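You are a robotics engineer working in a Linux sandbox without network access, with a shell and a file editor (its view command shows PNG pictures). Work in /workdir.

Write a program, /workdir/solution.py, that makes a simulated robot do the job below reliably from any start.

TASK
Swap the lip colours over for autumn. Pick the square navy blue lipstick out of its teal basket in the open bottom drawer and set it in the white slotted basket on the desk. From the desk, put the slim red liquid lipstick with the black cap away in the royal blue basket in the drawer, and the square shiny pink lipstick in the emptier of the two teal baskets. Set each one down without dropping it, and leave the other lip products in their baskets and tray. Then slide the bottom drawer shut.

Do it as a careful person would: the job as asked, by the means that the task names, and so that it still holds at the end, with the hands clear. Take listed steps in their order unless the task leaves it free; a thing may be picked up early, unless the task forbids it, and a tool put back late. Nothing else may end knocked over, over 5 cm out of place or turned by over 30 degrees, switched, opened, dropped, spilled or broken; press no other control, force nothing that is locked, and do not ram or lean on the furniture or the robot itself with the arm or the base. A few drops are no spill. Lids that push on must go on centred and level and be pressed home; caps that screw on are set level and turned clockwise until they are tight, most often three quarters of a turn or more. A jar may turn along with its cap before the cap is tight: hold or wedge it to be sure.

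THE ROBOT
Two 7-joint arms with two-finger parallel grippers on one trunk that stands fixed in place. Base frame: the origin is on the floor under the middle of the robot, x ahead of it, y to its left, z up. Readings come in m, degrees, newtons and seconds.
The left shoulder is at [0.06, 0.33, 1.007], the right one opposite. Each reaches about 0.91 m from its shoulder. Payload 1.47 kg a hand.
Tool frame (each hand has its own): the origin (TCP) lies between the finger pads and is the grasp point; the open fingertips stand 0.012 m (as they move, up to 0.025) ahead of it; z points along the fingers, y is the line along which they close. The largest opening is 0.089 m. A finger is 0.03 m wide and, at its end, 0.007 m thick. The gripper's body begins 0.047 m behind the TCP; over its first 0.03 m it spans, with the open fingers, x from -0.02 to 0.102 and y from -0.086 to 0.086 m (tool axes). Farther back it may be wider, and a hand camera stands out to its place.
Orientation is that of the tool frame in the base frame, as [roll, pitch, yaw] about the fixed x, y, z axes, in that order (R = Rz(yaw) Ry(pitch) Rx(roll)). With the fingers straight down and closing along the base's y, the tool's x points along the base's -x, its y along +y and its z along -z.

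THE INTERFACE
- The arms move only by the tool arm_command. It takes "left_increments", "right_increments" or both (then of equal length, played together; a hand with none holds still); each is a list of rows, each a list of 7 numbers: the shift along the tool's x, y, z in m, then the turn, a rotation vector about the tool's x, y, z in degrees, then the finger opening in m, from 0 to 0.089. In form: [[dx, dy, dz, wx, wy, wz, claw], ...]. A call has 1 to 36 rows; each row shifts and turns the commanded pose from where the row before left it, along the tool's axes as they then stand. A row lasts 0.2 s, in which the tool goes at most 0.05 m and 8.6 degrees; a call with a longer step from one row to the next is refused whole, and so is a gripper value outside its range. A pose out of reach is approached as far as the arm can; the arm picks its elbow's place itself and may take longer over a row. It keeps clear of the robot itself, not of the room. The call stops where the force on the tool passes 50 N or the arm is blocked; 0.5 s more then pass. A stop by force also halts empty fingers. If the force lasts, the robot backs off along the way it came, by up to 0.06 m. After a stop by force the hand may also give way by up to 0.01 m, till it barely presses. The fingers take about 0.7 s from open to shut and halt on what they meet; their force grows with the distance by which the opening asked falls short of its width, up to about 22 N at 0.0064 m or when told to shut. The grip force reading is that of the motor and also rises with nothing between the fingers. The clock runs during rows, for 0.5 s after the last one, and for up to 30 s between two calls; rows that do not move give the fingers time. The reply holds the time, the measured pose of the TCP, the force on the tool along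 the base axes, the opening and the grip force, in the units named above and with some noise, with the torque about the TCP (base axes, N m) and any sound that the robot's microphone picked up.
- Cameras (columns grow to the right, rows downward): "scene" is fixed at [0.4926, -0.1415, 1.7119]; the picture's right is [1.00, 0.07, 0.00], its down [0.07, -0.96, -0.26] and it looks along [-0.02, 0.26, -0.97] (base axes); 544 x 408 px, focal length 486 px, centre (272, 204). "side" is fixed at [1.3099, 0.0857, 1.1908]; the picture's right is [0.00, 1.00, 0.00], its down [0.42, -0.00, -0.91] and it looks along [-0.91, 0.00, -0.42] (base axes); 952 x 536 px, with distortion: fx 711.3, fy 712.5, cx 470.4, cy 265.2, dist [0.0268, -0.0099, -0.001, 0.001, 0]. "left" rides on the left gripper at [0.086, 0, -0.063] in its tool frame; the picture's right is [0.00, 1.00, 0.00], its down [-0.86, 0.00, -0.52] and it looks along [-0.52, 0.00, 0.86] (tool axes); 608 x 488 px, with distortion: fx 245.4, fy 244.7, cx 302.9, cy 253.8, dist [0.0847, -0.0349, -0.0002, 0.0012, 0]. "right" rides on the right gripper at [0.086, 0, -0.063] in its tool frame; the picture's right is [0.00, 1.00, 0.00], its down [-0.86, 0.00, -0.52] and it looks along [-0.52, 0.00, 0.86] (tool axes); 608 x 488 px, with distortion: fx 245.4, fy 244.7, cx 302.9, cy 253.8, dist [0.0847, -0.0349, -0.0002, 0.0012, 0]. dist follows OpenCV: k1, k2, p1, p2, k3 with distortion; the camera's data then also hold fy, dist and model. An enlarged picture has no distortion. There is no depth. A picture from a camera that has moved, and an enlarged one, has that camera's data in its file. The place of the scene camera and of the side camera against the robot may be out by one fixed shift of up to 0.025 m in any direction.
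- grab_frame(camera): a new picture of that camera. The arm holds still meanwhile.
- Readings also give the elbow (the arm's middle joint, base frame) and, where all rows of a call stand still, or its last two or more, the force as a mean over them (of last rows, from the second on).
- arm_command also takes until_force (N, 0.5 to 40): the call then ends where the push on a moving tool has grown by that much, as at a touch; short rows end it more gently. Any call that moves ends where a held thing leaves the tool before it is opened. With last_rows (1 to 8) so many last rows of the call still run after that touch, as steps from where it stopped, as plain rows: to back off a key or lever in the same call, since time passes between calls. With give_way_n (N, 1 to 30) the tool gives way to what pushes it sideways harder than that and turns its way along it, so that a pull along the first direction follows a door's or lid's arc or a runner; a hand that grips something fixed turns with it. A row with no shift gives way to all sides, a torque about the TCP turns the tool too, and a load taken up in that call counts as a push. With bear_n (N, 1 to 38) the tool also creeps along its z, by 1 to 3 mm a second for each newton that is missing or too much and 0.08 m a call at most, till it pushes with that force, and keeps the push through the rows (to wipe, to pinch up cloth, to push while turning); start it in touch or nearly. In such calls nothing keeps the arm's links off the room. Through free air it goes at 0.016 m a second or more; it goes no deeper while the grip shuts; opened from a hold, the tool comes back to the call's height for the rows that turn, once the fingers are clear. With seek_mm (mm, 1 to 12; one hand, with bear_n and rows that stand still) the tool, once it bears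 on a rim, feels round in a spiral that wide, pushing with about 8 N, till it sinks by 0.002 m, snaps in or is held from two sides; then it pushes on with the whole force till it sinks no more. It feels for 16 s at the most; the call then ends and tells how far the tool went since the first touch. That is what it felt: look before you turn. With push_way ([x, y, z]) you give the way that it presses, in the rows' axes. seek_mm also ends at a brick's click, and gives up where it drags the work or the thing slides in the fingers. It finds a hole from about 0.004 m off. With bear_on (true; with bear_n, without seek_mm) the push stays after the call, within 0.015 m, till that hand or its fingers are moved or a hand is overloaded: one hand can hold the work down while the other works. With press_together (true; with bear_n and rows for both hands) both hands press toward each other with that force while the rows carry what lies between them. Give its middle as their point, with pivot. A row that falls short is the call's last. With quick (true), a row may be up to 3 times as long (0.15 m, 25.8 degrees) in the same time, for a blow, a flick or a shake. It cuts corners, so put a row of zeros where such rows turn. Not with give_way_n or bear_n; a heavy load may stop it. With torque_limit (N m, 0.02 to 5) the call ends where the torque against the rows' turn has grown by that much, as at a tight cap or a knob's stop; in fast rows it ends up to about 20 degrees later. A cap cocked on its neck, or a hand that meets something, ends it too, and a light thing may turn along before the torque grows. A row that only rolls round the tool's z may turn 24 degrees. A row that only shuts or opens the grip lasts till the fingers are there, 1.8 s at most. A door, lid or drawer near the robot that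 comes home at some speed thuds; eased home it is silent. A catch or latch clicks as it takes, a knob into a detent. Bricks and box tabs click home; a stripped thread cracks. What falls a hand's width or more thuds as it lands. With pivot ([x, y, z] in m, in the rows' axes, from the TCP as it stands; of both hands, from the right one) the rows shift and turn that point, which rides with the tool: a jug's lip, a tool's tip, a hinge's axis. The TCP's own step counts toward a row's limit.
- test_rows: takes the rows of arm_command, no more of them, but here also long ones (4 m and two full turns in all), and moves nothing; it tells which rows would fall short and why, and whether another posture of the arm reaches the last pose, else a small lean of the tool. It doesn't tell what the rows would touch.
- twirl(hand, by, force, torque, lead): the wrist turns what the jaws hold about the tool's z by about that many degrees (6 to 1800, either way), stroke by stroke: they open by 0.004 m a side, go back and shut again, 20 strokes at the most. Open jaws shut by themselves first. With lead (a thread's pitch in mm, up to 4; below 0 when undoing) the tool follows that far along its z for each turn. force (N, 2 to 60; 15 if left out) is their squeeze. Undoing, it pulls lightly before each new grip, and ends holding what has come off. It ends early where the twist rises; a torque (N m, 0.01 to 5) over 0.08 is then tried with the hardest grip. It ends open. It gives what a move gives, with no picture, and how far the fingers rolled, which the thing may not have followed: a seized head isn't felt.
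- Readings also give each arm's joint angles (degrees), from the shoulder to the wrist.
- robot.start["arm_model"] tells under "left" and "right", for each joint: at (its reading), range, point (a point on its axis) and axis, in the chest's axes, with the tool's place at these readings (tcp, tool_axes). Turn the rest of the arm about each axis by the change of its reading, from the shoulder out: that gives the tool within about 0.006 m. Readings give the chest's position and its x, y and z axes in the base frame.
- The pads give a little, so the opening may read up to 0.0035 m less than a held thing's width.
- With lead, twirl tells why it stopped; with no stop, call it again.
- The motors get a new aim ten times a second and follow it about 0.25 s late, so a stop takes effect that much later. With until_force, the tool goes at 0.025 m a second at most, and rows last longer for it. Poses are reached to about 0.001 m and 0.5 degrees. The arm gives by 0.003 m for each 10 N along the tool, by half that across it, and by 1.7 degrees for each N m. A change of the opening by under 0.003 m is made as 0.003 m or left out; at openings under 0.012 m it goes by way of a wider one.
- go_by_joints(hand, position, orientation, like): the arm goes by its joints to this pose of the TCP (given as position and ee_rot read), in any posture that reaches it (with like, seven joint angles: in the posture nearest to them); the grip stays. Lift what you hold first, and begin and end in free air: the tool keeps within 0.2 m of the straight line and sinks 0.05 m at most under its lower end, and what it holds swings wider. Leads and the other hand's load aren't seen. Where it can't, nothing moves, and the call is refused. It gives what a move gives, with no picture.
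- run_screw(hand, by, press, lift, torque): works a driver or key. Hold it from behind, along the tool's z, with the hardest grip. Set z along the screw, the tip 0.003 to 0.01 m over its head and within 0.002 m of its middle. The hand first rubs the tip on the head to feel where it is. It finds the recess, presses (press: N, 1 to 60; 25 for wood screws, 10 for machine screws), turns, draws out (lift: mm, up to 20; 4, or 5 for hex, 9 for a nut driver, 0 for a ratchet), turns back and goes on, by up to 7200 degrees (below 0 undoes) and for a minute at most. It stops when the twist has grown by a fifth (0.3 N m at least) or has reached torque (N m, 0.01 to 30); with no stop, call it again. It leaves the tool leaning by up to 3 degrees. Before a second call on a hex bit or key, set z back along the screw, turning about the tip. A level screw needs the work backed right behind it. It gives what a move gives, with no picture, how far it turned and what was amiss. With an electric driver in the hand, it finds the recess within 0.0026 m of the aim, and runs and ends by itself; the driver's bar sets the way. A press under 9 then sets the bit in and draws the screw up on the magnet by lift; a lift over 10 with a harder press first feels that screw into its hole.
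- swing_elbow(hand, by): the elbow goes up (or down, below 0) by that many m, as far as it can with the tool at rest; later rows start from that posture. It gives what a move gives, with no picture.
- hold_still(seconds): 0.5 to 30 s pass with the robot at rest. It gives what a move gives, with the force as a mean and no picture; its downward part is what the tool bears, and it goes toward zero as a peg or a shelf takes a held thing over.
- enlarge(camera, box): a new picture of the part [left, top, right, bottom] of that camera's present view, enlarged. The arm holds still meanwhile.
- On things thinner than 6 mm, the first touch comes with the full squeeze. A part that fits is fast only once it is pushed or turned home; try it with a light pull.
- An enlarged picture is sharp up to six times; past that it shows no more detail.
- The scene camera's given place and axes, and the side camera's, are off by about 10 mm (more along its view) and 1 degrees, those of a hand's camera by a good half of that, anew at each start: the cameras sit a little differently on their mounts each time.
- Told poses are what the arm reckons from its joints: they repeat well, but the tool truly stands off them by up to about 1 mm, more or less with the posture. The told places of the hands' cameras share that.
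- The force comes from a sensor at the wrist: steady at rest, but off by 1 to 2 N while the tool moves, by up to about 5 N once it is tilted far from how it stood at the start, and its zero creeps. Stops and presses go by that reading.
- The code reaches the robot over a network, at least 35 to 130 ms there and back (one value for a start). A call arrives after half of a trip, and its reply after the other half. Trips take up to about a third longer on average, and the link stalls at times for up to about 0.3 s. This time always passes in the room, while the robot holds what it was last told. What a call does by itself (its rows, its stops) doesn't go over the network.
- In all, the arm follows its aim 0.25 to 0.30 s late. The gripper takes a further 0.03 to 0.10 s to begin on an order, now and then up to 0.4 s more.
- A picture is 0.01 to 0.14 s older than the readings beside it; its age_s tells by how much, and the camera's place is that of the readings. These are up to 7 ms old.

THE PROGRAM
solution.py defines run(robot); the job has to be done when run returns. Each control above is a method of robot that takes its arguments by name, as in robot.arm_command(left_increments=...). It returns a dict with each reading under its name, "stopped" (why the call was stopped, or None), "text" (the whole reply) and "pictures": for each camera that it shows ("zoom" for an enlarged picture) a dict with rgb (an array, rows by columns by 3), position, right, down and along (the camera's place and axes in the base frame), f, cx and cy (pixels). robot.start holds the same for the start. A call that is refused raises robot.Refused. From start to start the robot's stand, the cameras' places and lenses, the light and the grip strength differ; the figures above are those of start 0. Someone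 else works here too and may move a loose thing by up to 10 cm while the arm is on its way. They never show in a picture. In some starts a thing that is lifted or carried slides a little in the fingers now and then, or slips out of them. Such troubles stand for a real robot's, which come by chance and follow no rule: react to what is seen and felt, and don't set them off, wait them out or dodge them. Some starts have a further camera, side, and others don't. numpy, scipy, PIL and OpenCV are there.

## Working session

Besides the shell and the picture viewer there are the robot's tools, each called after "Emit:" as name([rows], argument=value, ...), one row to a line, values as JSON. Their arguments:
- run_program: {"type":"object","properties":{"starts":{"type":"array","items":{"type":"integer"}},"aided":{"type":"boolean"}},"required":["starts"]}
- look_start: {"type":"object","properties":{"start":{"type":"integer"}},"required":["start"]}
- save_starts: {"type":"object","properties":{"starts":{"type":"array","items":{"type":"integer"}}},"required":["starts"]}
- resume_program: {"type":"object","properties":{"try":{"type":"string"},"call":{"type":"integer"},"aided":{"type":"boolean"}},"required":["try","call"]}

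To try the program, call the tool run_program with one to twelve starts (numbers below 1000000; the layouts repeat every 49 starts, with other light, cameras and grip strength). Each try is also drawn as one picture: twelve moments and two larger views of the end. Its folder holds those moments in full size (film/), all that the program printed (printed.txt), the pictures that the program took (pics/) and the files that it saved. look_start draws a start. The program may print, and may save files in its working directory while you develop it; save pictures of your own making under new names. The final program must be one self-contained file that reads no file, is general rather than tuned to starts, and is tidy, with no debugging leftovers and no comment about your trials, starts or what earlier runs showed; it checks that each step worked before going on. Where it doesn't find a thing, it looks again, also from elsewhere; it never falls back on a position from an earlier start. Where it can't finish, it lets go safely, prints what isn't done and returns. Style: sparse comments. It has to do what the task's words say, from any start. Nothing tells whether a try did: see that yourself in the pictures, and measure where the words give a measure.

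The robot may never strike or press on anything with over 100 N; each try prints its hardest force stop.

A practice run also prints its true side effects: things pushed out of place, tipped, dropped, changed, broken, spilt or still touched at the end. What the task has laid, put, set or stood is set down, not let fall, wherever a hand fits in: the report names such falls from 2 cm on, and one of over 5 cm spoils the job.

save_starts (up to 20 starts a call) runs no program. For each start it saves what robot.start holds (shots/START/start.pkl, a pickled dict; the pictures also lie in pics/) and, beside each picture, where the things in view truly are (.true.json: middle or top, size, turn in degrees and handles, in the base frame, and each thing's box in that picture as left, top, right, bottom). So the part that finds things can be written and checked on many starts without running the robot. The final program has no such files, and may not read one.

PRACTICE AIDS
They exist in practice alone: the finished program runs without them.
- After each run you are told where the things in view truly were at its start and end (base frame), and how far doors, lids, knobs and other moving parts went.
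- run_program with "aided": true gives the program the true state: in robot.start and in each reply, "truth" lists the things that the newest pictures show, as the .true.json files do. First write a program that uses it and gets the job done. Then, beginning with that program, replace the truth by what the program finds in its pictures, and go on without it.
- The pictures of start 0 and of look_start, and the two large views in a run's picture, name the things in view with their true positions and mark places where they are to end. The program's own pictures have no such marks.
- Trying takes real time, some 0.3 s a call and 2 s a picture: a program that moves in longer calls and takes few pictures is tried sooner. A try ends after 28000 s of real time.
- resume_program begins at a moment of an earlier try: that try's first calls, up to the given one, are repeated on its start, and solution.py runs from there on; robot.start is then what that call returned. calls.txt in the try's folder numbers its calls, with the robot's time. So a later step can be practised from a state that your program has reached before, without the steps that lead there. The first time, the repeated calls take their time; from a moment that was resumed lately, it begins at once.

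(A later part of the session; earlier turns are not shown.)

```bash
cd /workdir && cat src/c_item.py src/d_arm.py
```

```text
# ---------------------------------------------------------------- lipsticks

@dataclass(eq=False)
class Lipstick:
    name: str
    length: float
    width: float
    parts: tuple  # colour, from, to (along its length), width, the ends that do not show the colour
    holds: tuple  # where along its length it may be gripped when it lies, best first
    mirror: bool = False
    pose: Pose = None  # z points up; x runs along it when it lies
    upright: bool = False
    quality: float = 0.0

    @property
    def half(self):
        w, length = self.width / 2, self.length / 2
        return np.array([w, w, length] if self.upright else [length, w, w])

    @property
    def bottom(self):
        return self.pose.world(CORNERS * self.half)[:, 2].min()

    def surface(self):
        return self.pose.world(lattice(*[span(-h, h, 0.008) for h in self.half]))

    def lowered(self, level):
        return replace(self, pose=self.pose.shifted(UP * (level - self.bottom)))

    def covers(self, points):
        return box_distance(self.pose.local(points), 0, self.half + [0, 0, 0.01]) < 0.008

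    def patches(self, eye, top_only=False):
        """For each part: its colour, its corners and those of a blank end turned to the eye."""
        for colour, low, high, width, blank in self.parts:
            box = CORNERS * [(high - low) / 2, width / 2, width / 2] + [(high + low) / 2, 0, 0]
            facing = int(self.pose.local(eye)[0] > high) - int(self.pose.local(eye)[0] < low)
            end = box[CORNERS[:, 0] == facing] if facing in blank else None
            box = box[:, ::-1] if self.upright else box
            yield ('glint', box[box[:, 2] > 0], end) if top_only else (colour, box, end)


SQUARE_HOLDS = (0, 0.01, -0.01, 0.022, -0.022)
NAVY = Lipstick('navy lipstick', 0.066, 0.02, (('navy', -0.033, 0.033, 0.02, ()),), SQUARE_HOLDS)
PINK = Lipstick('pink lipstick', 0.065, 0.02, (('pink', -0.0325, 0.0325, 0.02, ()),), SQUARE_HOLDS, mirror=True)
RED = Lipstick('red liquid lipstick', 0.1155, 0.015,
               (('red', -0.0145, 0.0525, 0.012, (-1, 1)), ('black', -0.0578, -0.0145, 0.015, (1,))),
               (0.004, 0.013, 0.022, -0.008, -0.025, 0.035))
MIN_QUALITY = 0.45


def depth_inside(pixels, corners):
    """How far pixels lie inside the convex hull of the projected corners."""
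    hull = cv2.convexHull(corners.astype(np.float32))[:, 0].astype(float)
    inward = unit(np.roll(hull, -1, axis=0) - hull)[:, ::-1] * [-1, 1]
    return (pixels @ inward.T - (hull * inward).sum(1)).min(1)


class Patch:
    """The pixels round one coloured part of a lipstick in one view."""

    def __init__(self, view, pose, colour, corners, end, margin=0.014):
        self.view, self.corners, self.end = view, corners, end
        self.scale = view.focal[0] / np.linalg.norm(pose.world(corners.mean(0)) - view.pose.p)
        outline, stride = view.project(pose.world(corners)), max(1, int(self.scale * 0.0011))
        low = np.maximum(outline.min(0) - margin * self.scale, 0).astype(int)
        high = np.minimum(outline.max(0) + margin * self.scale, view.rgb.shape[1::-1]).astype(int)
        pixels = lattice(np.arange(low[0], high[0], stride), np.arange(low[1], high[1], stride), [0])[:, :2]
        depth = depth_inside(pixels, outline)
        near = (depth > -margin * self.scale) & (view.open_view[pixels[:, 1], pixels[:, 0]] > 0)
        self.pixels, self.values = pixels[near], view.colour(colour)[pixels[near, 1], pixels[near, 0]]
        self.area = cv2.contourArea(cv2.convexHull(outline.astype(np.float32))) / stride ** 2
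        self.visible = (depth[near] > 0).sum() > max(0.3 * self.area, 12)

    def cover(self, pose):
        """How far each pixel lies inside the outline, and how much of it should show the colour."""
        depth = depth_inside(self.pixels, self.view.project(pose.world(self.corners)))
        shown = ramp(depth, -1, 1)
        if self.end is not None:
            shown = shown - ramp(depth_inside(self.pixels, self.view.project(pose.world(self.end))), -1, 1)
        return depth / self.scale, shown

    def score(self, pose):
        return self.cover(pose)[1] @ (2 * self.values - 1) / self.area

    def quality(self, pose):
        depth, shown = self.cover(pose)
        inside, around = shown > 0.5, (depth < -0.002) & (depth > -0.008)
        return self.values[inside].mean() - self.values[around].mean() if inside.any() and around.any() else 0.0


class Silhouette:
    """Scores poses of a lipstick, near its present one, by the colours that it would cover."""

    def __init__(self, item, views, top_only=False):
        patches = [[Patch(view, item.pose, *part) for part in item.patches(view.pose.p, top_only)] for view in views]
        self.patches = [patch for parts in patches for patch in parts if patch.visible]
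        self.main = [parts[0] for parts in patches if parts[0].visible]

    def score(self, pose):
        return sum(patch.score(pose) for patch in self.patches) / max(len(self.patches), 1)

    def quality(self, pose):
        """1 when the outline is full of its main colour and its surroundings have none of it."""
        return float(sum(patch.quality(pose) for patch in self.main)) / max(len(self.main), 1)

    def fit(self, place, steps, stiffness=0.0):
        """The best of the poses place(values), searched from zero with the given first steps."""
        def cost(u):
            return stiffness * u @ u - self.score(place(u * steps))

        simplex = np.vstack([np.zeros(len(steps)), np.eye(len(steps))])
        best = minimize(cost, simplex[0], method='Nelder-Mead',
                        options=dict(initial_simplex=simplex, xatol=0.02, fatol=5e-4, maxfev=70 * len(steps)))
        return place(best.x * steps)


def refine(item, views, top_only=False, loose=False):
    """Fits a lipstick's place and heading; when loose, also its height and slope."""
    steps = np.array([0.004, 0.004, 12.0 if item.upright else 6.0] + [0.005, 6.0] * loose)
    for _ in range(2):
        def place(values, start=item.pose):
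            dx, dy, spin, rise, slope = np.r_[values, 0, 0][:5]
            return Pose(start.p + [dx, dy, rise], turn('z', spin) @ start.R @ turn('y', slope))

        silhouette = Silhouette(item, views, top_only)
        item = replace(item, pose=silhouette.fit(place, steps))
    return replace(item, quality=Silhouette(item, views, top_only).quality(item.pose))


def lipstick_guesses(item, view, levels):
    """Rough poses from each patch of the lipstick's main colour, resting on each level."""
    colour, low, high = item.parts[0][:3]
    mask = cv2.morphologyEx((view.colour(colour) > 0.5).astype(np.uint8), cv2.MORPH_CLOSE, np.ones((5, 5)))
    count, labels, stats, _ = cv2.connectedComponentsWithStats(mask)
    for label in sorted(range(1, count), key=lambda k: -stats[k, cv2.CC_STAT_AREA])[:8]:
        if stats[label, cv2.CC_STAT_AREA] < 30:
            break
        pixels = np.argwhere(labels == label)[:, ::-1]
        pixels = pixels[::max(1, len(pixels) // 300)]
        for level in levels:
            points = view.on_level(pixels, level + item.width / 2)
            middle = points.mean(0)
            along = heading(np.linalg.eigh(np.cov(points[:, :2].T))[1][:, 1])
            for angle in (along, along + 180) if len(item.parts) > 1 else (along,):
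                frame = turn('z', angle)
                yield replace(item, upright=False, pose=Pose(middle - frame[:, 0] * (low + high) / 2, frame))
            if len(item.parts) == 1:
                for height, angle in itertools.product((0.5, 1.0), (0, 30, 60)):
                    middle = view.on_level(pixels, level + height * item.length).mean(0)
                    middle[2] = level + item.length / 2
                    yield replace(item, upright=True, pose=Pose(middle, turn('z', angle)))


# ---------------------------------------------------------------- arms

SHOULDER = (0.06, 0.33)
WRIST_BACK = 0.247
WRIST_OFFSET = 0.076
UPPER_ARM = 0.298
FOREARM = 0.351
MAX_REACH = 0.634
MAX_TWIST = 140.0
MIN_WRIST_BEND = 28.0
MAX_ROWS = 36
GIVE = 0.0008  # of the arm and fingers under load, metres per newton


def hand_axes(yaw, lean=np.zeros(3)):
    """Fingers down, then tipped towards the level vector lean by its length in degrees."""
    return rotation(np.radians([lean[1], -lean[0], 0])) @ turn('z', yaw) @ FINGERS_DOWN


def posture_pose(posture):
    return Pose(posture[:3], hand_axes(posture[5], posture[3:5]))


def interpolate(postures, step):
    """Poses along straight legs between postures, a row apart."""
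    poses = []
    for a, b in zip(postures, postures[1:]):
        rows = max(np.linalg.norm((b - a)[:3]) / step, (np.linalg.norm((b - a)[3:5]) + abs(b - a)[5]) / 7.5)
        poses += [posture_pose(a + t * (b - a)) for t in np.linspace(0, 1, int(rows) + 2)[1:]]
    return poses


class Arm:
    def __init__(self, robot, side, readings):
        self.robot, self.side, self.readings = robot, side, readings
        self.sign = 1 if side == 'left' else -1
        self.shoulder = np.array(readings['chest position']) + [SHOULDER[0], self.sign * SHOULDER[1], 0]
        self.camera = Camera()
        self.opening = OPEN
        self.held = None  # a lipstick, with its pose in the tool frame
        self.parked = False
        self.first_views = []  # of the drawer, before this hand took anything

    def read(self, name):
        return np.array(self.readings[f'{self.side}_{name}'], float)

    @property
    def pose(self):
        return Pose(self.read('position'), Rotation.from_euler('xyz', self.read('ee_rot'), degrees=True).as_matrix())

    @property
    def gap(self):
        return float(self.read('finger_gap'))

    @property
    def load(self):
        return float(np.linalg.norm(self.read('contact_force')))

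    def posture(self, pose=None):
        """Position, lean and yaw, with the yaw on the turn that the last joint allows."""
        twist = self.sign * self.read('joint angles')[6] if pose is None else 0.0
        pose = pose or self.pose
        lean = unit(pose.R[:2, 2]) * np.degrees(np.arccos(np.clip(-pose.R[2, 2], -1, 1)))
        yaw = -heading(pose.R[:, 0] @ hand_axes(0, lean))
        expected = heading(pose.p - self.shoulder) + twist
        return np.r_[pose.p, lean, expected + wrap(yaw - expected)]

    def joints(self, pose):
        """The places of the hand's root, the wrist and, roughly, the elbow."""
        fingers = pose.R[:, 2]
        root = pose.p - WRIST_BACK * fingers
        out = root - self.shoulder
        wrist = root - WRIST_OFFSET * unit(out - (out @ fingers) * fingers)
        reach, line = np.linalg.norm(wrist - self.shoulder), unit(wrist - self.shoulder)
        along = (reach ** 2 + UPPER_ARM ** 2 - FOREARM ** 2) / (2 * reach)
        rise = np.sqrt(max(UPPER_ARM ** 2 - along ** 2, 0))
        return root, wrist, self.shoulder + along * line + rise * unit(UP - line[2] * line)

    def extent(self, pose):
        return np.linalg.norm(self.joints(pose)[1] - self.shoulder)

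    def strain(self, pose):
        """0 for a comfortable pose, infinite for one that the arm cannot take."""
        root, wrist, elbow = self.joints(pose)
        reach = np.linalg.norm(wrist - self.shoulder)
        bend = np.degrees(np.arctan2((wrist - elbow) @ unit(root - wrist), (wrist - elbow) @ pose.R[:, 2]))
        twist = abs(wrap(self.posture(pose)[5] - heading(pose.p - self.shoulder)))
        if not 0.25 < reach < MAX_REACH or bend < MIN_WRIST_BEND or twist > MAX_TWIST:
            return np.inf
        return float(ramp(reach, MAX_REACH - 0.025, MAX_REACH) + ramp(twist, MAX_TWIST - 35, MAX_TWIST))

    def command(self, rows, **options):
        reply = self.robot.arm_command(**{f'{self.side}_increments': rows}, **options)
        self.readings.update(reply)
        self.parked = False
        if self.held is not None and self.gap < 0.6 * self.held.width:
            name, self.held = self.held.name, None
            raise Slipped(f'the {name} slipped out of the fingers')
        return reply['stopped']

    def follow(self, postures, step, **options):
        """Goes through the postures; returns why it was stopped, if it was."""
        poses = interpolate([self.posture()] + postures, step)
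        for first in range(0, len(poses), MAX_ROWS - 1):
            rows, last, load = [], self.pose, self.load
            for pose in poses[first:first + MAX_ROWS - 1]:
                spin = np.degrees(cv2.Rodrigues(last.R.T @ pose.R)[0][:, 0])
                rows.append([*map(float, last.local(pose.p)), *map(float, spin), self.opening])
                last = pose
            stopped = self.command(rows + [[0.0] * 6 + [self.opening]], **options)
            if stopped or not self.pose.near(last, 0.007 + GIVE * max(load, self.load), 5.0):
                return stopped or 'it fell short'
        return None

    def move(self, postures, step=0.03, **options):
        stopped = self.follow(postures, step, **options)
        if stopped:
            raise Trouble(f'the {self.side} arm did not get through: {stopped}')

    def feel(self, pose, force, step):
        """Moves straight to pose unless it meets something; returns whether it did."""
        return self.follow([self.posture(pose)], step, until_force=float(force)) is not None

    def set_fingers(self, opening):
        self.opening = float(opening)
        self.command([[0.0] * 6 + [self.opening]] * 3)

    def look(self):
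        picture = self.robot.grab_frame(camera=self.side)['pictures'][self.side]
        return View(picture, self.camera, self.pose, self.gap)
```

```bash
cd /workdir && cat src/e_plan.py
```

```text
# ---------------------------------------------------------------- planning

HOVER = 0.14  # height of the tool over the desk between baskets
TIP_CLEARANCE = 0.0015


@dataclass
class Room:
    desk: float
    drawer: Drawer
    baskets: list = field(default_factory=list)
    loose: dict = field(default_factory=dict)  # lipsticks by name, where last seen

    def on_desk(self, point):
        x, y, _ = self.drawer.pose.local(point)
        return abs(x) < 0.3 and -self.drawer.travel < y < 0.4 and not self.drawer.holds(point, 0.005)

    def in_teal(self, point):
        return any(basket.kind == 'teal' and basket.holds(point) for basket in self.baskets)

    def top_only(self, item):
        """Among the baskets a mirror case shows its own colour only on top."""
        return item.mirror and self.drawer.holds(item.pose.p)

    def recognise(self, item, views, where, levels, loose=False):
        """The best match for a lipstick that rests about on one of the levels where it may be, or None."""
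        def merit(guess):
            silhouette = Silhouette(guess, views, self.top_only(guess))
            return silhouette.quality(guess.pose) + 0.3 * silhouette.score(guess.pose)

        guesses = [guess for view in views for guess in lipstick_guesses(item, view, levels) if where(guess.pose.p)]
        matches = [refine(guess, views, self.top_only(guess), loose) for guess in sorted(guesses, key=merit)[-5:]]
        #D note('recognise', item.name, len(guesses), [(show(m)) for m in sorted(matches, key=merit)[::-1][:4]])
        return max((match for match in matches if match.quality > MIN_QUALITY), key=merit, default=None)

    def slide_drawer(self, by):
        """Notes that the drawer has gone in, and that what it holds is out of the way."""
        self.baskets = [basket for basket in self.baskets if not self.drawer.holds(basket.pose.p)]
        self.loose = {name: item for name, item in self.loose.items() if not self.drawer.holds(item.pose.p)}
        self.drawer = Drawer(self.drawer.pose.shifted(-by * self.drawer.pose.R[:, 1]), self.drawer.travel - by)

    def take(self, item):
        self.loose.pop(item.name, None)
        for basket in self.baskets:
            basket.contents = basket.contents[~item.covers(basket.pose.world(basket.contents))]

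    def obstacles(self, ignore=None, level=0.0):
        """Points on all that stands in the way, but for a lipstick and the basket contents below level."""
        points = [self.drawer.walls(), self.drawer.cabinet(), self.fence()]
        for basket in self.baskets:
            contents = basket.pose.world(basket.contents)
            keep = contents[:, 2] > level + 0.006
            if ignore is not None:
                keep &= ~ignore.covers(contents)
            points += [basket.walls(), contents[keep]]
        points += [item.surface() for name, item in self.loose.items() if ignore is None or name != ignore.name]
        return np.vstack(points)

    def fence(self):
        """The desk beyond the drawer is crowded with tall things, so the hands stay out of it."""
        frame = self.drawer.pose
        beyond = (DRAWER_HALF_WIDTH + 0.05) * np.sign(frame.R[0, 0])
        return frame.world(lattice([beyond], span(-self.drawer.travel, -0.07, 0.02), span(-0.06, 0.24, 0.02)))

    def clearance(self, arm, tool, gap, obstacles):
        """The least distance of the hand and the forearm from the obstacles and the desk."""
        points = tool.local(obstacles)
        near = points[np.all(np.abs(points - [0.02, 0, -0.13]) < [0.12, 0.11, 0.2], axis=1)]
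        root, wrist, elbow = arm.joints(tool)
        tall = obstacles[obstacles[:, 2] > self.desk + 0.15]
        return min(hand_distance(near, gap).min(initial=0.035),
                   tool.world(HAND_CORNERS)[:, 2].min() - self.desk,
                   segment_distance(tall, root, wrist).min() - 0.055,
                   segment_distance(tall, wrist, elbow + [0, 0.05 * arm.sign, 0]).min() - 0.055)

    def approach(self, tool):
        """The poses by which the hand comes down to tool: over it, just short of it, there."""
        short = tool.backed(0.02)
        return [short.shifted(UP * max(self.desk + HOVER - short.p[2], 0.03)), short, tool]

    def approach_cost(self, arm, tool, gap, obstacles, bound):
        over, short, _ = self.approach(tool)
        strain, worst = max(arm.strain(tool), arm.strain(over)), 0.0
        for pose in (tool, short, short.shifted((over.p - short.p) / 2), over):
            if strain + worst >= bound:
                return np.inf
            worst = max(worst, crowding(self.clearance(arm, pose, gap, obstacles)))
        return strain + worst

    def route(self, arm, goal):
        """Postures that take the hand and its load to goal, as low as it can go with room to spare."""
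        obstacles = self.obstacles()
        tree = cKDTree(obstacles)

        def room_at(pose):
            free = self.clearance(arm, pose, arm.gap, obstacles)
            if arm.held is not None:
                free = min(free, tree.query(pose.world(arm.held.surface()))[0].min())
            return free

        start, end = arm.posture(), arm.posture(goal)
        wanted, routes = min(0.02, room_at(arm.pose), room_at(goal)) - 0.003, []
        for height, out in itertools.product((0.0, 0.17, 0.24, 0.32, 0.42), (0.0, 0.06, 0.14)):
            ends = [posture.copy() for posture in (start, end)]
            for posture in ends:
                posture[2] = max(posture[2], self.desk + height)
                posture[:3] += out * self.drawer.pose.R[:, 1]
            postures = [end] if height == out == 0 else ends + [end]
            poses = interpolate([start] + postures, 0.02)
            if max(arm.extent(pose) for pose in poses) < max(MAX_REACH + 0.008, arm.extent(arm.pose)):
                routes.append((min(map(room_at, poses)), postures))
                if routes[-1][0] >= wanted:
                    return postures
        free, postures = max(routes, key=lambda route: route[0], default=(0, None))
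        if free < 0.004:
            raise Trouble(f'the {arm.side} arm has no free way')
        return postures

    def viewpoint(self, arm, target, twist, distance, lean=0.0):
        """A pose, near the one asked for, from which the hand points at target."""
        away, obstacles = unit((target - arm.shoulder) * [1, 1, 0]), self.obstacles()
        changes = itertools.product((0, 10, -10, 20, 30, 40), (0, 12, 24, 36), (0, 25, -25, 50, -50), (0, 0.05))
        for outward, inward, spin, back in sorted(changes, key=lambda c: abs(c[0]) + c[1] + abs(c[2]) + 400 * c[3]):
            axes = hand_axes(heading(away) + twist + spin, (lean + outward) * away - inward * self.drawer.pose.R[:, 1])
            pose = Pose(target, axes).backed(distance + back)
            if arm.strain(pose) < 1.6 and self.clearance(arm, pose, OPEN, obstacles) > 0.03:
                return pose
        raise Trouble(f'the {arm.side} hand cannot get a view')


@dataclass
class Contact:
    """How a hand meets a lipstick, to take it or to set it down."""
    arm: Arm
    tool: Pose
    opening: float
    held: Lipstick  # with its pose in the tool frame
    cost: float


def crowding(clearance):
    if clearance < 0.001:
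        return np.inf
    return float(12 * ramp(clearance, 0.008, 0.001) ** 2 + ramp(clearance, 0.02, 0.001))


def cheapest(options, further_cost, bound=np.inf):
    """The option whose own cost and further_cost(option, room left under the best) add up to least."""
    best = None
    for option in sorted(options, key=lambda option: option.cost):
        if option.cost >= bound:
            break
        total = option.cost + further_cost(option, bound - option.cost)
        if total < bound:
            best, bound = replace(option, cost=total), total
    return best


def grips(arm, item):
    frame = turn('z', heading(item.pose.R[:, 0]))
    if item.upright:
        ways = itertools.product((0, 90, 180, 270), (0,), (0,), either_way(10, 20, 32))
    else:
        ways = itertools.product((0, 180), item.holds, either_way(7, 14, 21), either_way(10, 20, 28, 40, 52))
    for (spin, along, roll, pitch), play in itertools.product(ways, (0.024, 0.016, 0.01)):
        axes = frame @ turn('z', spin) @ turn('x', roll) @ turn('y', pitch) @ FINGERS_DOWN
        anchor = item.pose.world([along, 0, 0])
        if item.upright:
            tool = Pose(anchor + UP * 0.006, axes).backed(tip_ahead(item.width) - 0.018)
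            depth = 0.012
        else:
            lowest = (fingertip_corners(item.width + play) @ axes[2]).min()
            ahead = (item.width / 2 + lowest - TIP_CLEARANCE) / axes[2, 2]
            tool = Pose(anchor, axes).backed(ahead)
            depth = tip_ahead(item.width) - ahead + 0.008 * np.tan(np.radians(abs(pitch)))
        if depth > 0.002:
            # The closing fingers roll it square to their pads.
            squared = Pose(item.pose.p, frame @ turn('z', spin) @ turn('x', roll) @ turn('z', -spin) @ frame.T @ item.pose.R)
            offset = abs(along - item.holds[0])
            cost = ((roll / 14) ** 2 + (pitch / 16) ** 2 + 3 * ramp(depth, 0.006, 0.002) + 2 * ramp(play, 0.022, 0.01) ** 2
                    + (30 * offset + 4 * ramp(offset, 0.018, 0.022)) * (not item.upright))
            yield Contact(arm, tool, item.width + play, replace(item, pose=tool.inverse().carry(squared)), cost)


def resting_places(room, item, basket):
    """Lipstick poses in a basket, or on the desk without one, each with a cost and the obstacles there."""
    if basket is None:
        frame = Pose(np.r_[room.drawer.pose.world([0, 0.12, 0])[:2], room.desk], room.drawer.pose.R)
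        spots, solid, soft = lattice(span(-0.1, 0.1, 0.025), span(-0.03, 0.06, 0.03), [0]), room.obstacles(), []
    else:
        frame = Pose(np.r_[basket.pose.p[:2], basket.floor], basket.pose.R)
        spots = lattice(np.arange(-4, 5) * 0.008, np.arange(-5, 6) * 0.009, [0])
        solid, soft = basket.walls(), basket.pose.world(basket.contents)
    solid, soft = cKDTree(solid), cKDTree(np.vstack([np.reshape(soft, (-1, 3))[:, :2], [9, 9]]))
    angles = np.arange(0, 360, 15.0) if item.length < 0.08 or basket is None else (0, 8, -8, 180, 172, 188)
    body, places = replace(item, pose=Pose(np.zeros(3), np.eye(3))).surface(), []
    for angle, spot in itertools.product(angles, spots):
        pose = frame.carry(Pose(spot + UP * item.half[2], turn('z', 90 + angle)))
        aside = soft.query(pose.world(body)[:, :2])[0].min()
        on_top = aside < 0.006
        if on_top and item.upright:
            continue
        pose = pose.shifted(UP * LAYER * on_top)
        free = solid.query(pose.world(body))[0].min()
        if free > 0.005 and (basket is None or all(basket.holds(p) for p in pose.world(CORNERS * item.half))):
            cost = 3 * ramp(free, 0.016, 0.005) ** 2 + 20 * np.linalg.norm(spot) + 0.3 * abs(np.sin(np.radians(angle)))
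            places.append((cost + (4 if on_top else 3 * ramp(aside, 0.018, 0.006)), pose, on_top))
    places.sort(key=lambda place: place[0])
    obstacles = {on_top: room.obstacles(level=frame.p[2] + LAYER * on_top) for on_top in (False, True)}
    return [(cost - places[0][0], pose, obstacles[bool(on_top)]) for cost, pose, on_top in places[:400]]


def plan_set_down(room, arm, held, places, bound=30.0, near=None):
    opening, best, mount = held.width + 0.01, None, held.pose.inverse()
    for cost, pose, obstacles in places:
        if cost >= bound:
            break
        for roll in (0,) if held.upright else (0, 8, -8, 16, -16):
            tool = Pose(pose.p, pose.R @ turn('x', roll)).carry(mount)
            total = cost + (roll / 10) ** 2 + (0 if near is None else 0.6 * (not near.near(tool, 1, 10)))
            if total < bound:
                total += room.approach_cost(arm, tool, opening, obstacles, bound - total)
            if total < bound:
                best, bound = Contact(arm, tool, opening, held, total), total
    return best


def plan_pick(room, arms, item, basket):
    """The best grip, by any of the arms, with which the lipstick can also be set down."""
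    obstacles = room.obstacles(item, item.bottom)
    places, onward = resting_places(replace(room, loose={k: v for k, v in room.loose.items() if k != item.name}), item, basket), {}

    def further_cost(grip, bound):
        cost = room.approach_cost(grip.arm, grip.tool, grip.opening, obstacles, bound)
        if cost >= bound:
            return np.inf
        key = (grip.arm.side, *np.round(grip.held.pose.R[:, 0], 2), *np.round(grip.held.pose.R[:, 2], 2),
               round(grip.held.pose.p[0] / 0.004))
        if key not in onward:
            set_down = plan_set_down(room, grip.arm, grip.held, places, bound)
            onward[key] = set_down.cost if set_down else np.inf
        return cost + onward[key]

    options = [replace(grip, cost=grip.cost + 1.5 * arm.parked) for arm in arms for grip in grips(arm, item)]
    return cheapest(options, further_cost, 30.0)


def plan_push(room, arms):
    """A hand and its pose with shut fingertips against the drawer's front, beside the handle."""
    drawer = room.drawer
    across, out = drawer.pose.R[:, 0], drawer.pose.R[:, 1]
    shut = replace(room)
    shut.slide_drawer(drawer.travel)
    at_first, at_last, options = room.obstacles(), shut.obstacles(), []
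    for arm, x, lean, aside, spin in itertools.product(
            arms, (-0.1, -0.085, 0.085, 0.1), (35, 42, 50), (0, 12, -12, 24, -24), (0, 90, 180, 270)):
        axes = hand_axes(heading(out) + spin, aside * across - lean * out)
        tips = fingertip_corners(0.0) @ axes.T
        leading = tips[tips @ out < (tips @ out).min() + 0.001].mean(0)
        spot = np.r_[drawer.pose.world([x, -FRONT_SETBACK, 0])[:2], room.desk + HANDLE[2]]
        cost = (aside / 20) ** 2 + (lean - 35) / 15 + 10 * abs(x) + 0.5 * (spin % 180 != 0) + 1.5 * arm.parked
        options.append(Contact(arm, Pose(spot - leading, axes), 0.0, None, cost))

    def further_cost(push, bound):
        before, end = push.tool.shifted(0.025 * out), push.tool.shifted(-drawer.travel * out)
        strain = max(push.arm.strain(pose) for pose in (room.approach(before)[0], before, end))
        if strain >= bound:
            return np.inf
        return strain + max(crowding(room.clearance(push.arm, end, 0.0, at_last)),
                            room.approach_cost(push.arm, before, 0.0, at_first, bound))

    return cheapest(options, further_cost, 30.0)
```

```bash
cd /workdir && cat src/f_job.py && cat dev/devtail.py
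```

```text
# ---------------------------------------------------------------- the job

PARK = (0.22, 0.08, 0.10)  # ahead of, outside of and over the shoulder
ATTEMPTS = 8

# Stances for looking: twist of the hand, distance, lean.
DRAWER_STANCES = ((-125, 0.2, 0), (-85, 0.17, 12), (-45, 0.19, 0), (10, 0.19, 0))
FURTHER_STANCES = ((-20, 0.24, 10), (-100, 0.24, 0))
CLOSE_STANCES = ((-20, 0.17, 0), (-110, 0.16, 10))
DESK_STANCES = ((-10, 0.27, 0), (-100, 0.25, 10))
DESK_SPOTS = ((0.03, 0.17), (-0.06, 0.09), (0.12, 0.22), (0.0, 0.3), (0.14, 0.06))  # from the drawer's front


class Job:
    def __init__(self, robot):
        self.robot = robot
        readings = dict(robot.start)
        self.arms = [Arm(robot, side, readings) for side in ('left', 'right')]
        self.room = None
        self.white = self.blue = self.emptier = None
        self.pending = [NAVY, RED, PINK]
        self.last_seen, self.navy_home = {}, None

    # ---- getting about

    def go(self, pose, step=0.035):
        self.arm.move(self.room.route(self.arm, pose), step)

    def views_of(self, target, stances):
        views = []
        for twist, *rest in stances:
            self.go(self.room.viewpoint(self.arm, target, self.arm.sign * twist, *rest))
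            views.append(self.arm.look())
        return views

    def park(self, arm):
        if not arm.parked:
            home = arm.shoulder + np.array(PARK) * [1, arm.sign, 1]
            clear = np.array([home[0] + 0.06, arm.sign * max(arm.sign * arm.pose.p[1], 0.1), home[2]])
            first, last = [Pose(p, hand_axes(heading(p - arm.shoulder) - 110 * arm.sign)) for p in (clear, home)]
            arm.move(self.room.route(arm, first) + [arm.posture(last)], 0.04)
            arm.parked = True

    def engage(self, arm):
        for other in self.arms:
            if other is not arm:
                self.park(other)
        self.arm = arm

    def rise(self):
        arm = self.arm
        if arm.pose.p[2] < self.room.desk + HOVER - 0.01:
            over, short, _ = self.room.approach(arm.pose)
            arm.move([arm.posture(short), arm.posture(over)], 0.012)

    # ---- finding things

    def survey(self):
        pictures = list(self.robot.start['pictures'].values())
        rough = rough_baskets([View(picture, Camera()) for picture in pictures])
        if rough is None:
            for arm in self.arms:
                arm.move([arm.posture() + [-0.06, 0.04 * arm.sign, 0.1, 0, 0, 0]])
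            pictures += [self.robot.grab_frame(camera=name)['pictures'][name] for name in ('scene', 'left', 'right')]
            rough = rough_baskets([View(picture, Camera()) for picture in pictures])
        if rough is None:
            raise Trouble('the open drawer is not to be seen')
        teal, blue = rough
        frame = Pose(teal, turn('z', heading(teal - blue) - 90))
        drawer = Drawer(Pose(frame.world([0, 0.1, 0.01]), frame.R), 0.3)
        self.room = Room(teal[2] - DRAWER_FLOOR - BASKET_DEPTH, drawer)
        self.engage(self.arms[0])
        self.calibrate()
        self.find_navy()
        self.find_white()

    def calibrate(self):
        """Measures the camera's mount, the baskets and the drawer in views from all round."""
        arm, room, views = self.arm, self.room, []
        arm.opening = OPEN
        # Each fit improves the mount, and with it the guesses of the next round.
        for stances in (DRAWER_STANCES, (), FURTHER_STANCES, ()):
            middle = room.drawer.pose.world([0, -0.11, -0.01])
            views += self.views_of(middle, stances)
            middle[2] = rim_height(views, middle)
            baskets = basket_guesses(views, 'teal', middle, 0.27, 2) + basket_guesses(views, 'blue', middle, 0.27, 1)
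            if len(baskets) < 3 or min(fit_rims(views, baskets, arm.camera, True, (16, 10, 5, 3, 2.5))) < 0.7:
                continue
            desk = baskets[0].floor - BASKET_BASE - DRAWER_FLOOR
            drawer = find_drawer(views, baskets, desk)
            if drawer is not None:
                drawer.travel = measure_travel(views, drawer, desk)
                if drawer.travel:
                    break
        else:
            raise Trouble('the baskets in the drawer cannot be made out')
        arm.first_views = views
        arm.camera.cast = colour_cast(views, drawer)
        #D note('calibrated', arm.side, 'desk', round(desk, 4), 'drawer', mm(drawer.pose.p), round(heading(drawer.pose.R[:, 0]), 1), 'travel', round(drawer.travel, 4), [mm(b.pose.p) for b in baskets], 'cast', arm.camera.cast.round(2))
        if not room.baskets:
            room.desk, room.drawer, room.baskets = desk, drawer, baskets
            bare = [basket.survey(views) for basket in baskets]
            self.emptier, self.blue = baskets[int(bare[1] > bare[0])], baskets[2]

    def find_navy(self):
        room = self.room
        navy = room.recognise(NAVY, self.arm.first_views, room.in_teal, self.blue.levels)
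        for basket in room.baskets[:2]:
            navy = navy or room.recognise(NAVY, self.views_of(basket.pose.p, CLOSE_STANCES), room.in_teal, basket.levels)
        if navy is not None:
            self.remember(navy)
            self.navy_home = navy.pose.world(CORNERS * (navy.half + 0.004))

    def desk_spots(self):
        return [self.room.drawer.pose.world([x, y, 0]) for x, y in DESK_SPOTS]

    def find_white(self):
        if not any(self.scan_desk(spot) for spot in self.desk_spots()):
            raise Trouble('the white basket is not to be found')

    def scan_desk(self, spot):
        """Notes the lipsticks and the white basket around a spot; returns whether the basket was seen."""
        room = self.room
        target = np.r_[spot[:2], room.desk]
        views = self.views_of(target, DESK_STANCES)
        for item in self.pending:
            in_drawer = item.name in room.loose and room.drawer.holds(room.loose[item.name].pose.p)
            if not in_drawer and (self.arm.held is None or self.arm.held.name != item.name):
                self.remember(room.recognise(item, views, room.on_desk, [room.desk]))
        guesses = basket_guesses(views, 'white', target + UP * (BASKET_DEPTH + BASKET_BASE), 0.33, 4)
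        white = best_basket(views, [guess for guess in guesses if not room.drawer.holds(guess.pose.p)])
        #D note('white', white and mm(white.pose.p))
        if white is not None:
            if self.white is None:
                self.white = white
                room.baskets.append(white)
            self.white.pose = white.pose
        return white is not None

    def scan_drawer(self, item):
        """Looks for a lipstick among what has changed in the drawer, which is full of lookalikes."""
        room, views = self.room, []
        for before in self.arm.first_views[:len(DRAWER_STANCES)]:
            self.go(before.tool)
            views.append(self.arm.look().since(before, self.blue.levels[1], self.navy_home if item is NAVY else None))
        levels = self.blue.levels + [self.blue.pose.p[2]]
        self.remember(room.recognise(item, views, partial(room.drawer.holds, margin=-0.03), levels, loose=True))

    def remember(self, item):
        if item is not None:
            self.room.loose[item.name], self.last_seen[item.name] = item, item.pose.p

    def search(self, item):
        """Looks about, nearest to where the lipstick was last seen first, until it is found."""
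        room = self.room
        self.arm.opening = OPEN
        last = self.last_seen.get(item.name, self.desk_spots()[0])
        spots = sorted(self.desk_spots(), key=lambda spot: np.linalg.norm((spot - last)[:2]))
        scans = [partial(self.scan_desk, spot) for spot in spots]
        scans.insert(0 if room.drawer.holds(last) else 1, partial(self.scan_drawer, item))
        for scan in scans:
            scan()
            if item.name in room.loose:
                return room.loose[item.name]
        return None

    def confirm(self, view, *guesses):
        """The lipstick as the view shows it, near one of the guesses, or None."""
        seen = max((refine(guess, [view], self.room.top_only(guess)) for guess in guesses), key=lambda item: item.quality)
        #D note('confirm', show(guesses[0]), '->', show(seen))
        return seen if seen.quality > MIN_QUALITY else None

    def unmoved(self, basket, view):
        """Checks a basket from above, and finds it anew if it is not where it was."""
        was, trial = basket.pose, replace(basket)
        share = fit_rims([view], [trial])[0]
        #D note('basket', basket.kind, round(share, 2), mm(trial.pose.p - basket.pose.p, 1))
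        if share > 0.6:
            if trial.pose.near(was, 0.004, 3):
                return True
            basket.pose = trial.pose
        elif basket is self.white:
            self.find_white()
        else:
            views = self.views_of(was.p, CLOSE_STANCES)
            found = best_basket(views, basket_guesses(views, basket.kind, was.p, 0.2, 2), was.p)
            if found is None:
                raise Trouble(f'the {basket.kind} basket is not to be found')
            basket.pose = Pose(found.pose.p, found.pose.R @ turn('z', 180 * (found.pose.R[:, 0] @ was.R[:, 0] < 0)))
        return False

    # ---- moving a lipstick

    def transfer(self, item, basket):
        room, put, why = self.room, False, 'it did not stay there'
        for _ in range(ATTEMPTS):
            try:
                self.rise()
                if self.arm.held is not None:
                    self.set_down(None)
                found = room.loose.get(item.name) or self.search(item)
                if found is None and not put:
                    why = 'it is not to be found'
                    break
                if found is None or basket.holds(found.pose.p, 0.005):
                    self.pending.remove(item)
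                    return
                put = False
                goal = self.pick(found, basket)
                put = self.set_down(goal) and goal is basket
            except Trouble as trouble:
                #D note('trouble', trouble)
                why = trouble
                room.loose.pop(item.name, None)
                self.last_seen[item.name] = self.arm.pose.p
        raise Trouble(f'the {item.name} could not be put in its place: {why}')

    def reach_over(self, item, basket):
        """Brings a hand over the lipstick; returns the grip, the lipstick as seen, and where it can go."""
        room = self.room
        for _ in range(4):
            goal, grip = basket, plan_pick(room, self.arms, item, basket)
            if grip is None:
                goal, grip = None, plan_pick(room, self.arms, item, None)
            if grip is None:
                raise Trouble(f'there is no room to grip the {item.name}')
            #D note('grip', describe(grip))
            self.engage(grip.arm)
            if not grip.arm.first_views:
                self.calibrate()
            grip.arm.opening = grip.opening
            self.go(room.approach(grip.tool)[0])
            seen = self.confirm(grip.arm.look(), item)
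            if seen is None:
                raise Trouble(f'the {item.name} is no longer there')
            grip = replace(grip, tool=seen.pose.carry(item.pose.inverse()).carry(grip.tool))
            close, item = seen.pose.near(item.pose, 0.01, 20 if item.upright else 8), seen
            self.remember(item)
            obstacles, bound = room.obstacles(item, item.bottom), grip.cost + 3
            if close and room.approach_cost(grip.arm, grip.tool, grip.opening, obstacles, bound) < bound:
                return grip, item, goal
        raise Trouble(f'no grip on the {item.name} holds good')

    def pick(self, item, basket):
        """Takes the lipstick; returns the basket, or None if it must first be relaid on the desk."""
        grip, item, goal = self.reach_over(item, basket)
        arm, tool = self.arm, grip.tool
        over, short, _ = self.room.approach(tool)
        arm.move([arm.posture(over), arm.posture(short)], 0.01, until_force=6.0)
        seen = self.confirm(arm.look(), item)
        if seen is None or abs(tool.local(seen.pose.p)[1]) > (grip.opening - item.width) / 2 + 0.002:
            raise Trouble(f'the {item.name} is no longer under the fingers')
        if arm.feel(tool.backed(0.0 if item.upright else -0.008), 2.5, 0.0015):
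            if (tool.p - arm.pose.p) @ tool.R[:, 2] > 0.004:
                raise Trouble(f'the fingers met something beside the {item.name}')
            #D note('touched', mm(tool.local(arm.pose.p), 1), arm.read('contact_force'))
            arm.move([arm.posture(arm.pose.backed(0.0012))])
        held = replace(grip.held, pose=grip.held.pose.shifted(arm.pose.local(tool.p) * [1, 0, 1]))
        arm.set_fingers(0.0)
        #D note('gripped', arm.gap, arm.read('grasp_force'), arm.read('contact_force'))
        if not -0.005 < arm.gap - item.width < 0.003:
            arm.set_fingers(grip.opening)
            raise Trouble(f'the fingers did not close on the {item.name}')
        arm.held = held
        self.room.take(item)
        self.rise()
        return goal

    def set_down(self, basket):
        """Lowers what is held into the basket, or to the desk, until it rests; returns whether it went as planned."""
        room, arm = self.room, self.arm
        for _ in range(4):
            plan = plan_set_down(room, arm, arm.held, resting_places(room, arm.held, basket), near=arm.pose)
            if plan is None:
                raise Trouble(f'there is no room to set the {arm.held.name} down')
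            #D note('set down', describe(plan))
            over, short, tool = room.approach(plan.tool)
            self.go(over, 0.02)
            if basket is None or self.unmoved(basket, arm.look()):
                break
        else:
            raise Trouble(f'the {basket.kind} basket does not keep its place')
        if not (arm.feel(short, 5.0, 0.01) or arm.feel(tool.backed(-LAYER - 0.006), 3.0, 0.0015)):
            raise Trouble(f'the {arm.held.name} found nothing to rest on')
        #D note('touched', mm(tool.local(arm.pose.p), 1), arm.read('contact_force'))
        if arm.pose.p[2] - tool.p[2] > (0.018 if basket else 0.035):
            raise Trouble(f'the {arm.held.name} met something on the way down')
        arm.move([arm.posture(arm.pose.shifted(UP * 0.0005))])
        placed = replace(arm.held, pose=arm.pose.carry(arm.held.pose))
        arm.held, self.last_seen[placed.name] = None, placed.pose.p
        arm.set_fingers(plan.opening)
        self.rise()
        view = arm.look()
        self.remember(self.confirm(view, placed, placed.lowered(basket.floor if basket else room.desk)))
        if basket is not None:
            self.unmoved(basket, view)
        return basket is None or basket.holds(placed.pose.p, 0.005)

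    # ---- the drawer

    def shut_drawer(self):
        room = self.room
        push = plan_push(room, self.arms)
        if push is None:
            raise Trouble('neither hand can get at the drawer')
        #D note('push', describe(push))
        self.engage(push.arm)
        arm, out, travel = push.arm, room.drawer.pose.R[:, 1], room.drawer.travel
        over, short, before = room.approach(push.tool.shifted(0.025 * out))
        arm.opening = 0.0
        self.go(over)
        arm.move([arm.posture(short), arm.posture(before)], 0.01, until_force=6.0)
        arm.feel(push.tool.shifted(-0.015 * out), 38, 0.003)
        #D note('drawer', mm(arm.pose.p - push.tool.p, 1), arm.read('contact_force'))
        for force in (6, 20):
            home = (arm.feel(push.tool.shifted((0.012 - travel) * out), force + 6, 0.008)
                    or arm.feel(push.tool.shifted((-0.05 - travel) * out), force, 0.0004))
            gone = (push.tool.p - arm.pose.p) @ out
            #D note('drawer', mm(arm.pose.p - push.tool.p, 1), arm.read('contact_force'), travel)
            home = home and gone > travel - 0.012
            if home:
                break
        arm.move([arm.posture(arm.pose.shifted(0.08 * out))], 0.02)
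        room.slide_drawer(min(gone, travel))
        self.rise()
        if not home:
            raise Trouble('the drawer does not go all the way in')

    def withdraw(self):
        """Sets down what is still held and takes the hand out of the way."""
        if self.room is not None:
            self.rise()
            if self.arm.held is not None:
                self.set_down(None)
            self.park(self.arm)


def run(robot):
    job = Job(robot)
    steps = [('finding the baskets', job.survey),
             ('putting the navy lipstick in the white basket', lambda: job.transfer(NAVY, job.white)),
             ('putting the red liquid lipstick in the blue basket', lambda: job.transfer(RED, job.blue)),
             ('putting the pink lipstick in the emptier teal basket', lambda: job.transfer(PINK, job.emptier)),
             ('shutting the drawer', job.shut_drawer)]
    try:
        while steps:
            steps[0][1]()
            steps.pop(0)
    except (Trouble, robot.Refused) as trouble:
        print(f'Not done: {", ".join(name for name, _ in steps)} ({trouble}).')
    try:
        job.withdraw()
    except (Trouble, robot.Refused) as trouble:
        print(f'Not done: withdrawing the hand ({trouble}).')


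# ================= dev logging
import pickle, traceback, time
_LOG = []
FAULTS = __FAULTS__
_STATE = dict(D=np.zeros(3), n=0, pics=0, clock=0, file=None, truth={})

def note(*a):
    if _STATE['file'] is None:
        _STATE['file'] = open('notes.txt', 'w')
    print(f"[{_STATE['n']} p{_STATE['pics']} t{_STATE['clock']:.0f}]", *a, file=_STATE['file'], flush=True)

def mm(p, digits=0):
    v = (np.asarray(p) * 1000).round(digits)
    return '(' + ' '.join(f'{x:g}' for x in v) + ')'

def show(i):
    return f"{'U' if i.upright else 'L'}{mm(i.pose.p, 1)} h{heading(i.pose.R[:, 0]):.0f} q{i.quality:.2f}"

def describe(c):
    q = c.arm.posture(c.tool)
    return (f"{c.arm.side} cost {c.cost:.1f} p {mm(q[:3])} lean {q[3:5].round()} yaw {q[5]:.0f} ext {c.arm.extent(c.tool):.3f} open {c.opening:.3f}"
            + (f" hold {mm(c.held.pose.p)}" if c.held else ''))

class _Spy:
    def __init__(self, robot):
        self._r, self.Refused, self.start = robot, robot.Refused, robot.start
        _LOG.append(('start', {}, self._strip(robot.start, True)))
        self._truth(robot.start)
        self._last, self._phase = dict(robot.start), 0
        rng = np.random.default_rng(int(abs(sum(robot.start['pictures']['left']['position'])) * 1e7) + FAULTS)
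        self._plan = {i.name: (int(rng.choice([1, 2, 2])), round(rng.uniform(0.25, 1), 2)) for i in (NAVY, RED, PINK)}

    def _fault(self, name, kw):
        if name != 'arm_command' or not FAULTS:
            return False
        key = next(k for k in kw if k.endswith('increments'))
        rows, gap = kw[key], self._last[key.split('_')[0] + '_finger_gap']
        held = _STATE['job'].arm.held
        if held is None or rows[-1][6] != 0.0 or len(rows) < 6:
            self._phase = 0
            return False
        self._phase += 1
        plan = self._plan.get(held.name)
        if plan is None or plan[0] != self._phase:
            return False
        del self._plan[held.name]
        i = int(plan[1] * (len(rows) - 3))
        new = [list(r) for r in rows[:i + 2]]
        for r in new[i:]:
            r[6] = held.width + 0.012
        kw[key] = (new + [[0.0] * 6 + [held.width + 0.012]] + [[0.0] * 7] * 3)[-36:]
        kw.pop('until_force', None)
        note('INJECT slip', held.name, plan)
        return True

    def _strip(self, r, start=False):
        r = dict(r)
        r['pictures'] = {c: dict(p, rgb=cv2.imencode('.png', np.asarray(p['rgb']))[1]) for c, p in (r.get('pictures') or {}).items()}
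        return r

    def _truth(self, r):
        tr = r.get('truth')
        for t in (tr['things'] if isinstance(tr, dict) else tr or []):
            if 'centre' in t and not t['name'].endswith(' cap') and any(k in t['name'] for k in ('navy', 'red liq', 'pink-c', 'basket', 'lip drawer')):
                v = np.r_[t['centre'], t.get('yaw', 0) / 2000, t.get('tilt', 0) / 2000, t.get('now', 0)]
                old = _STATE['truth'].get(t['name'])
                if old is None or np.abs(v - old).max() > 0.0025:
                    _STATE['truth'][t['name']] = v
                    note('   TRUE', t['name'], mm(t['centre']), t.get('yaw'), t.get('tilt'), t.get('now', ''))

    def __getattr__(self, name):
        def call(**kw):
            fault = self._fault(name, kw)
            r = getattr(self._r, name)(**kw)
            if fault:
                r = dict(r, stopped='the held thing left the tool (injected)')
            self._last = dict(self._last, **r)
            _STATE['n'] += 1
            _STATE['pics'] += name in ('grab_frame', 'enlarge')
            _STATE['clock'] = r.get('clock', _STATE['clock'])
            _LOG.append((name, kw, self._strip(r)))
            if r.get('stopped'):
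                note('   stopped:', str(r['stopped'])[:150].replace('the force on the tool changed by as much as was asked; the commanded pose now lies on the row','FELT').split("'s line")[0])
            for k in r:
                if 'sound' in k or 'hear' in k:
                    note('   ', k, r[k])
            self._truth(r)
            return r
        return call

_run = run
_init = Job.__init__

def _job_init(self, robot):
    _init(self, robot)
    _STATE['job'] = self
Job.__init__ = _job_init

def run(robot):
    t = time.process_time()
    try:
        _run(_Spy(robot))
    except Exception:
        note(traceback.format_exc())
        print('CRASH')
    note('end; cpu', round(time.process_time() - t))
    pickle.dump(_LOG, open('log.pkl', 'wb'))
```

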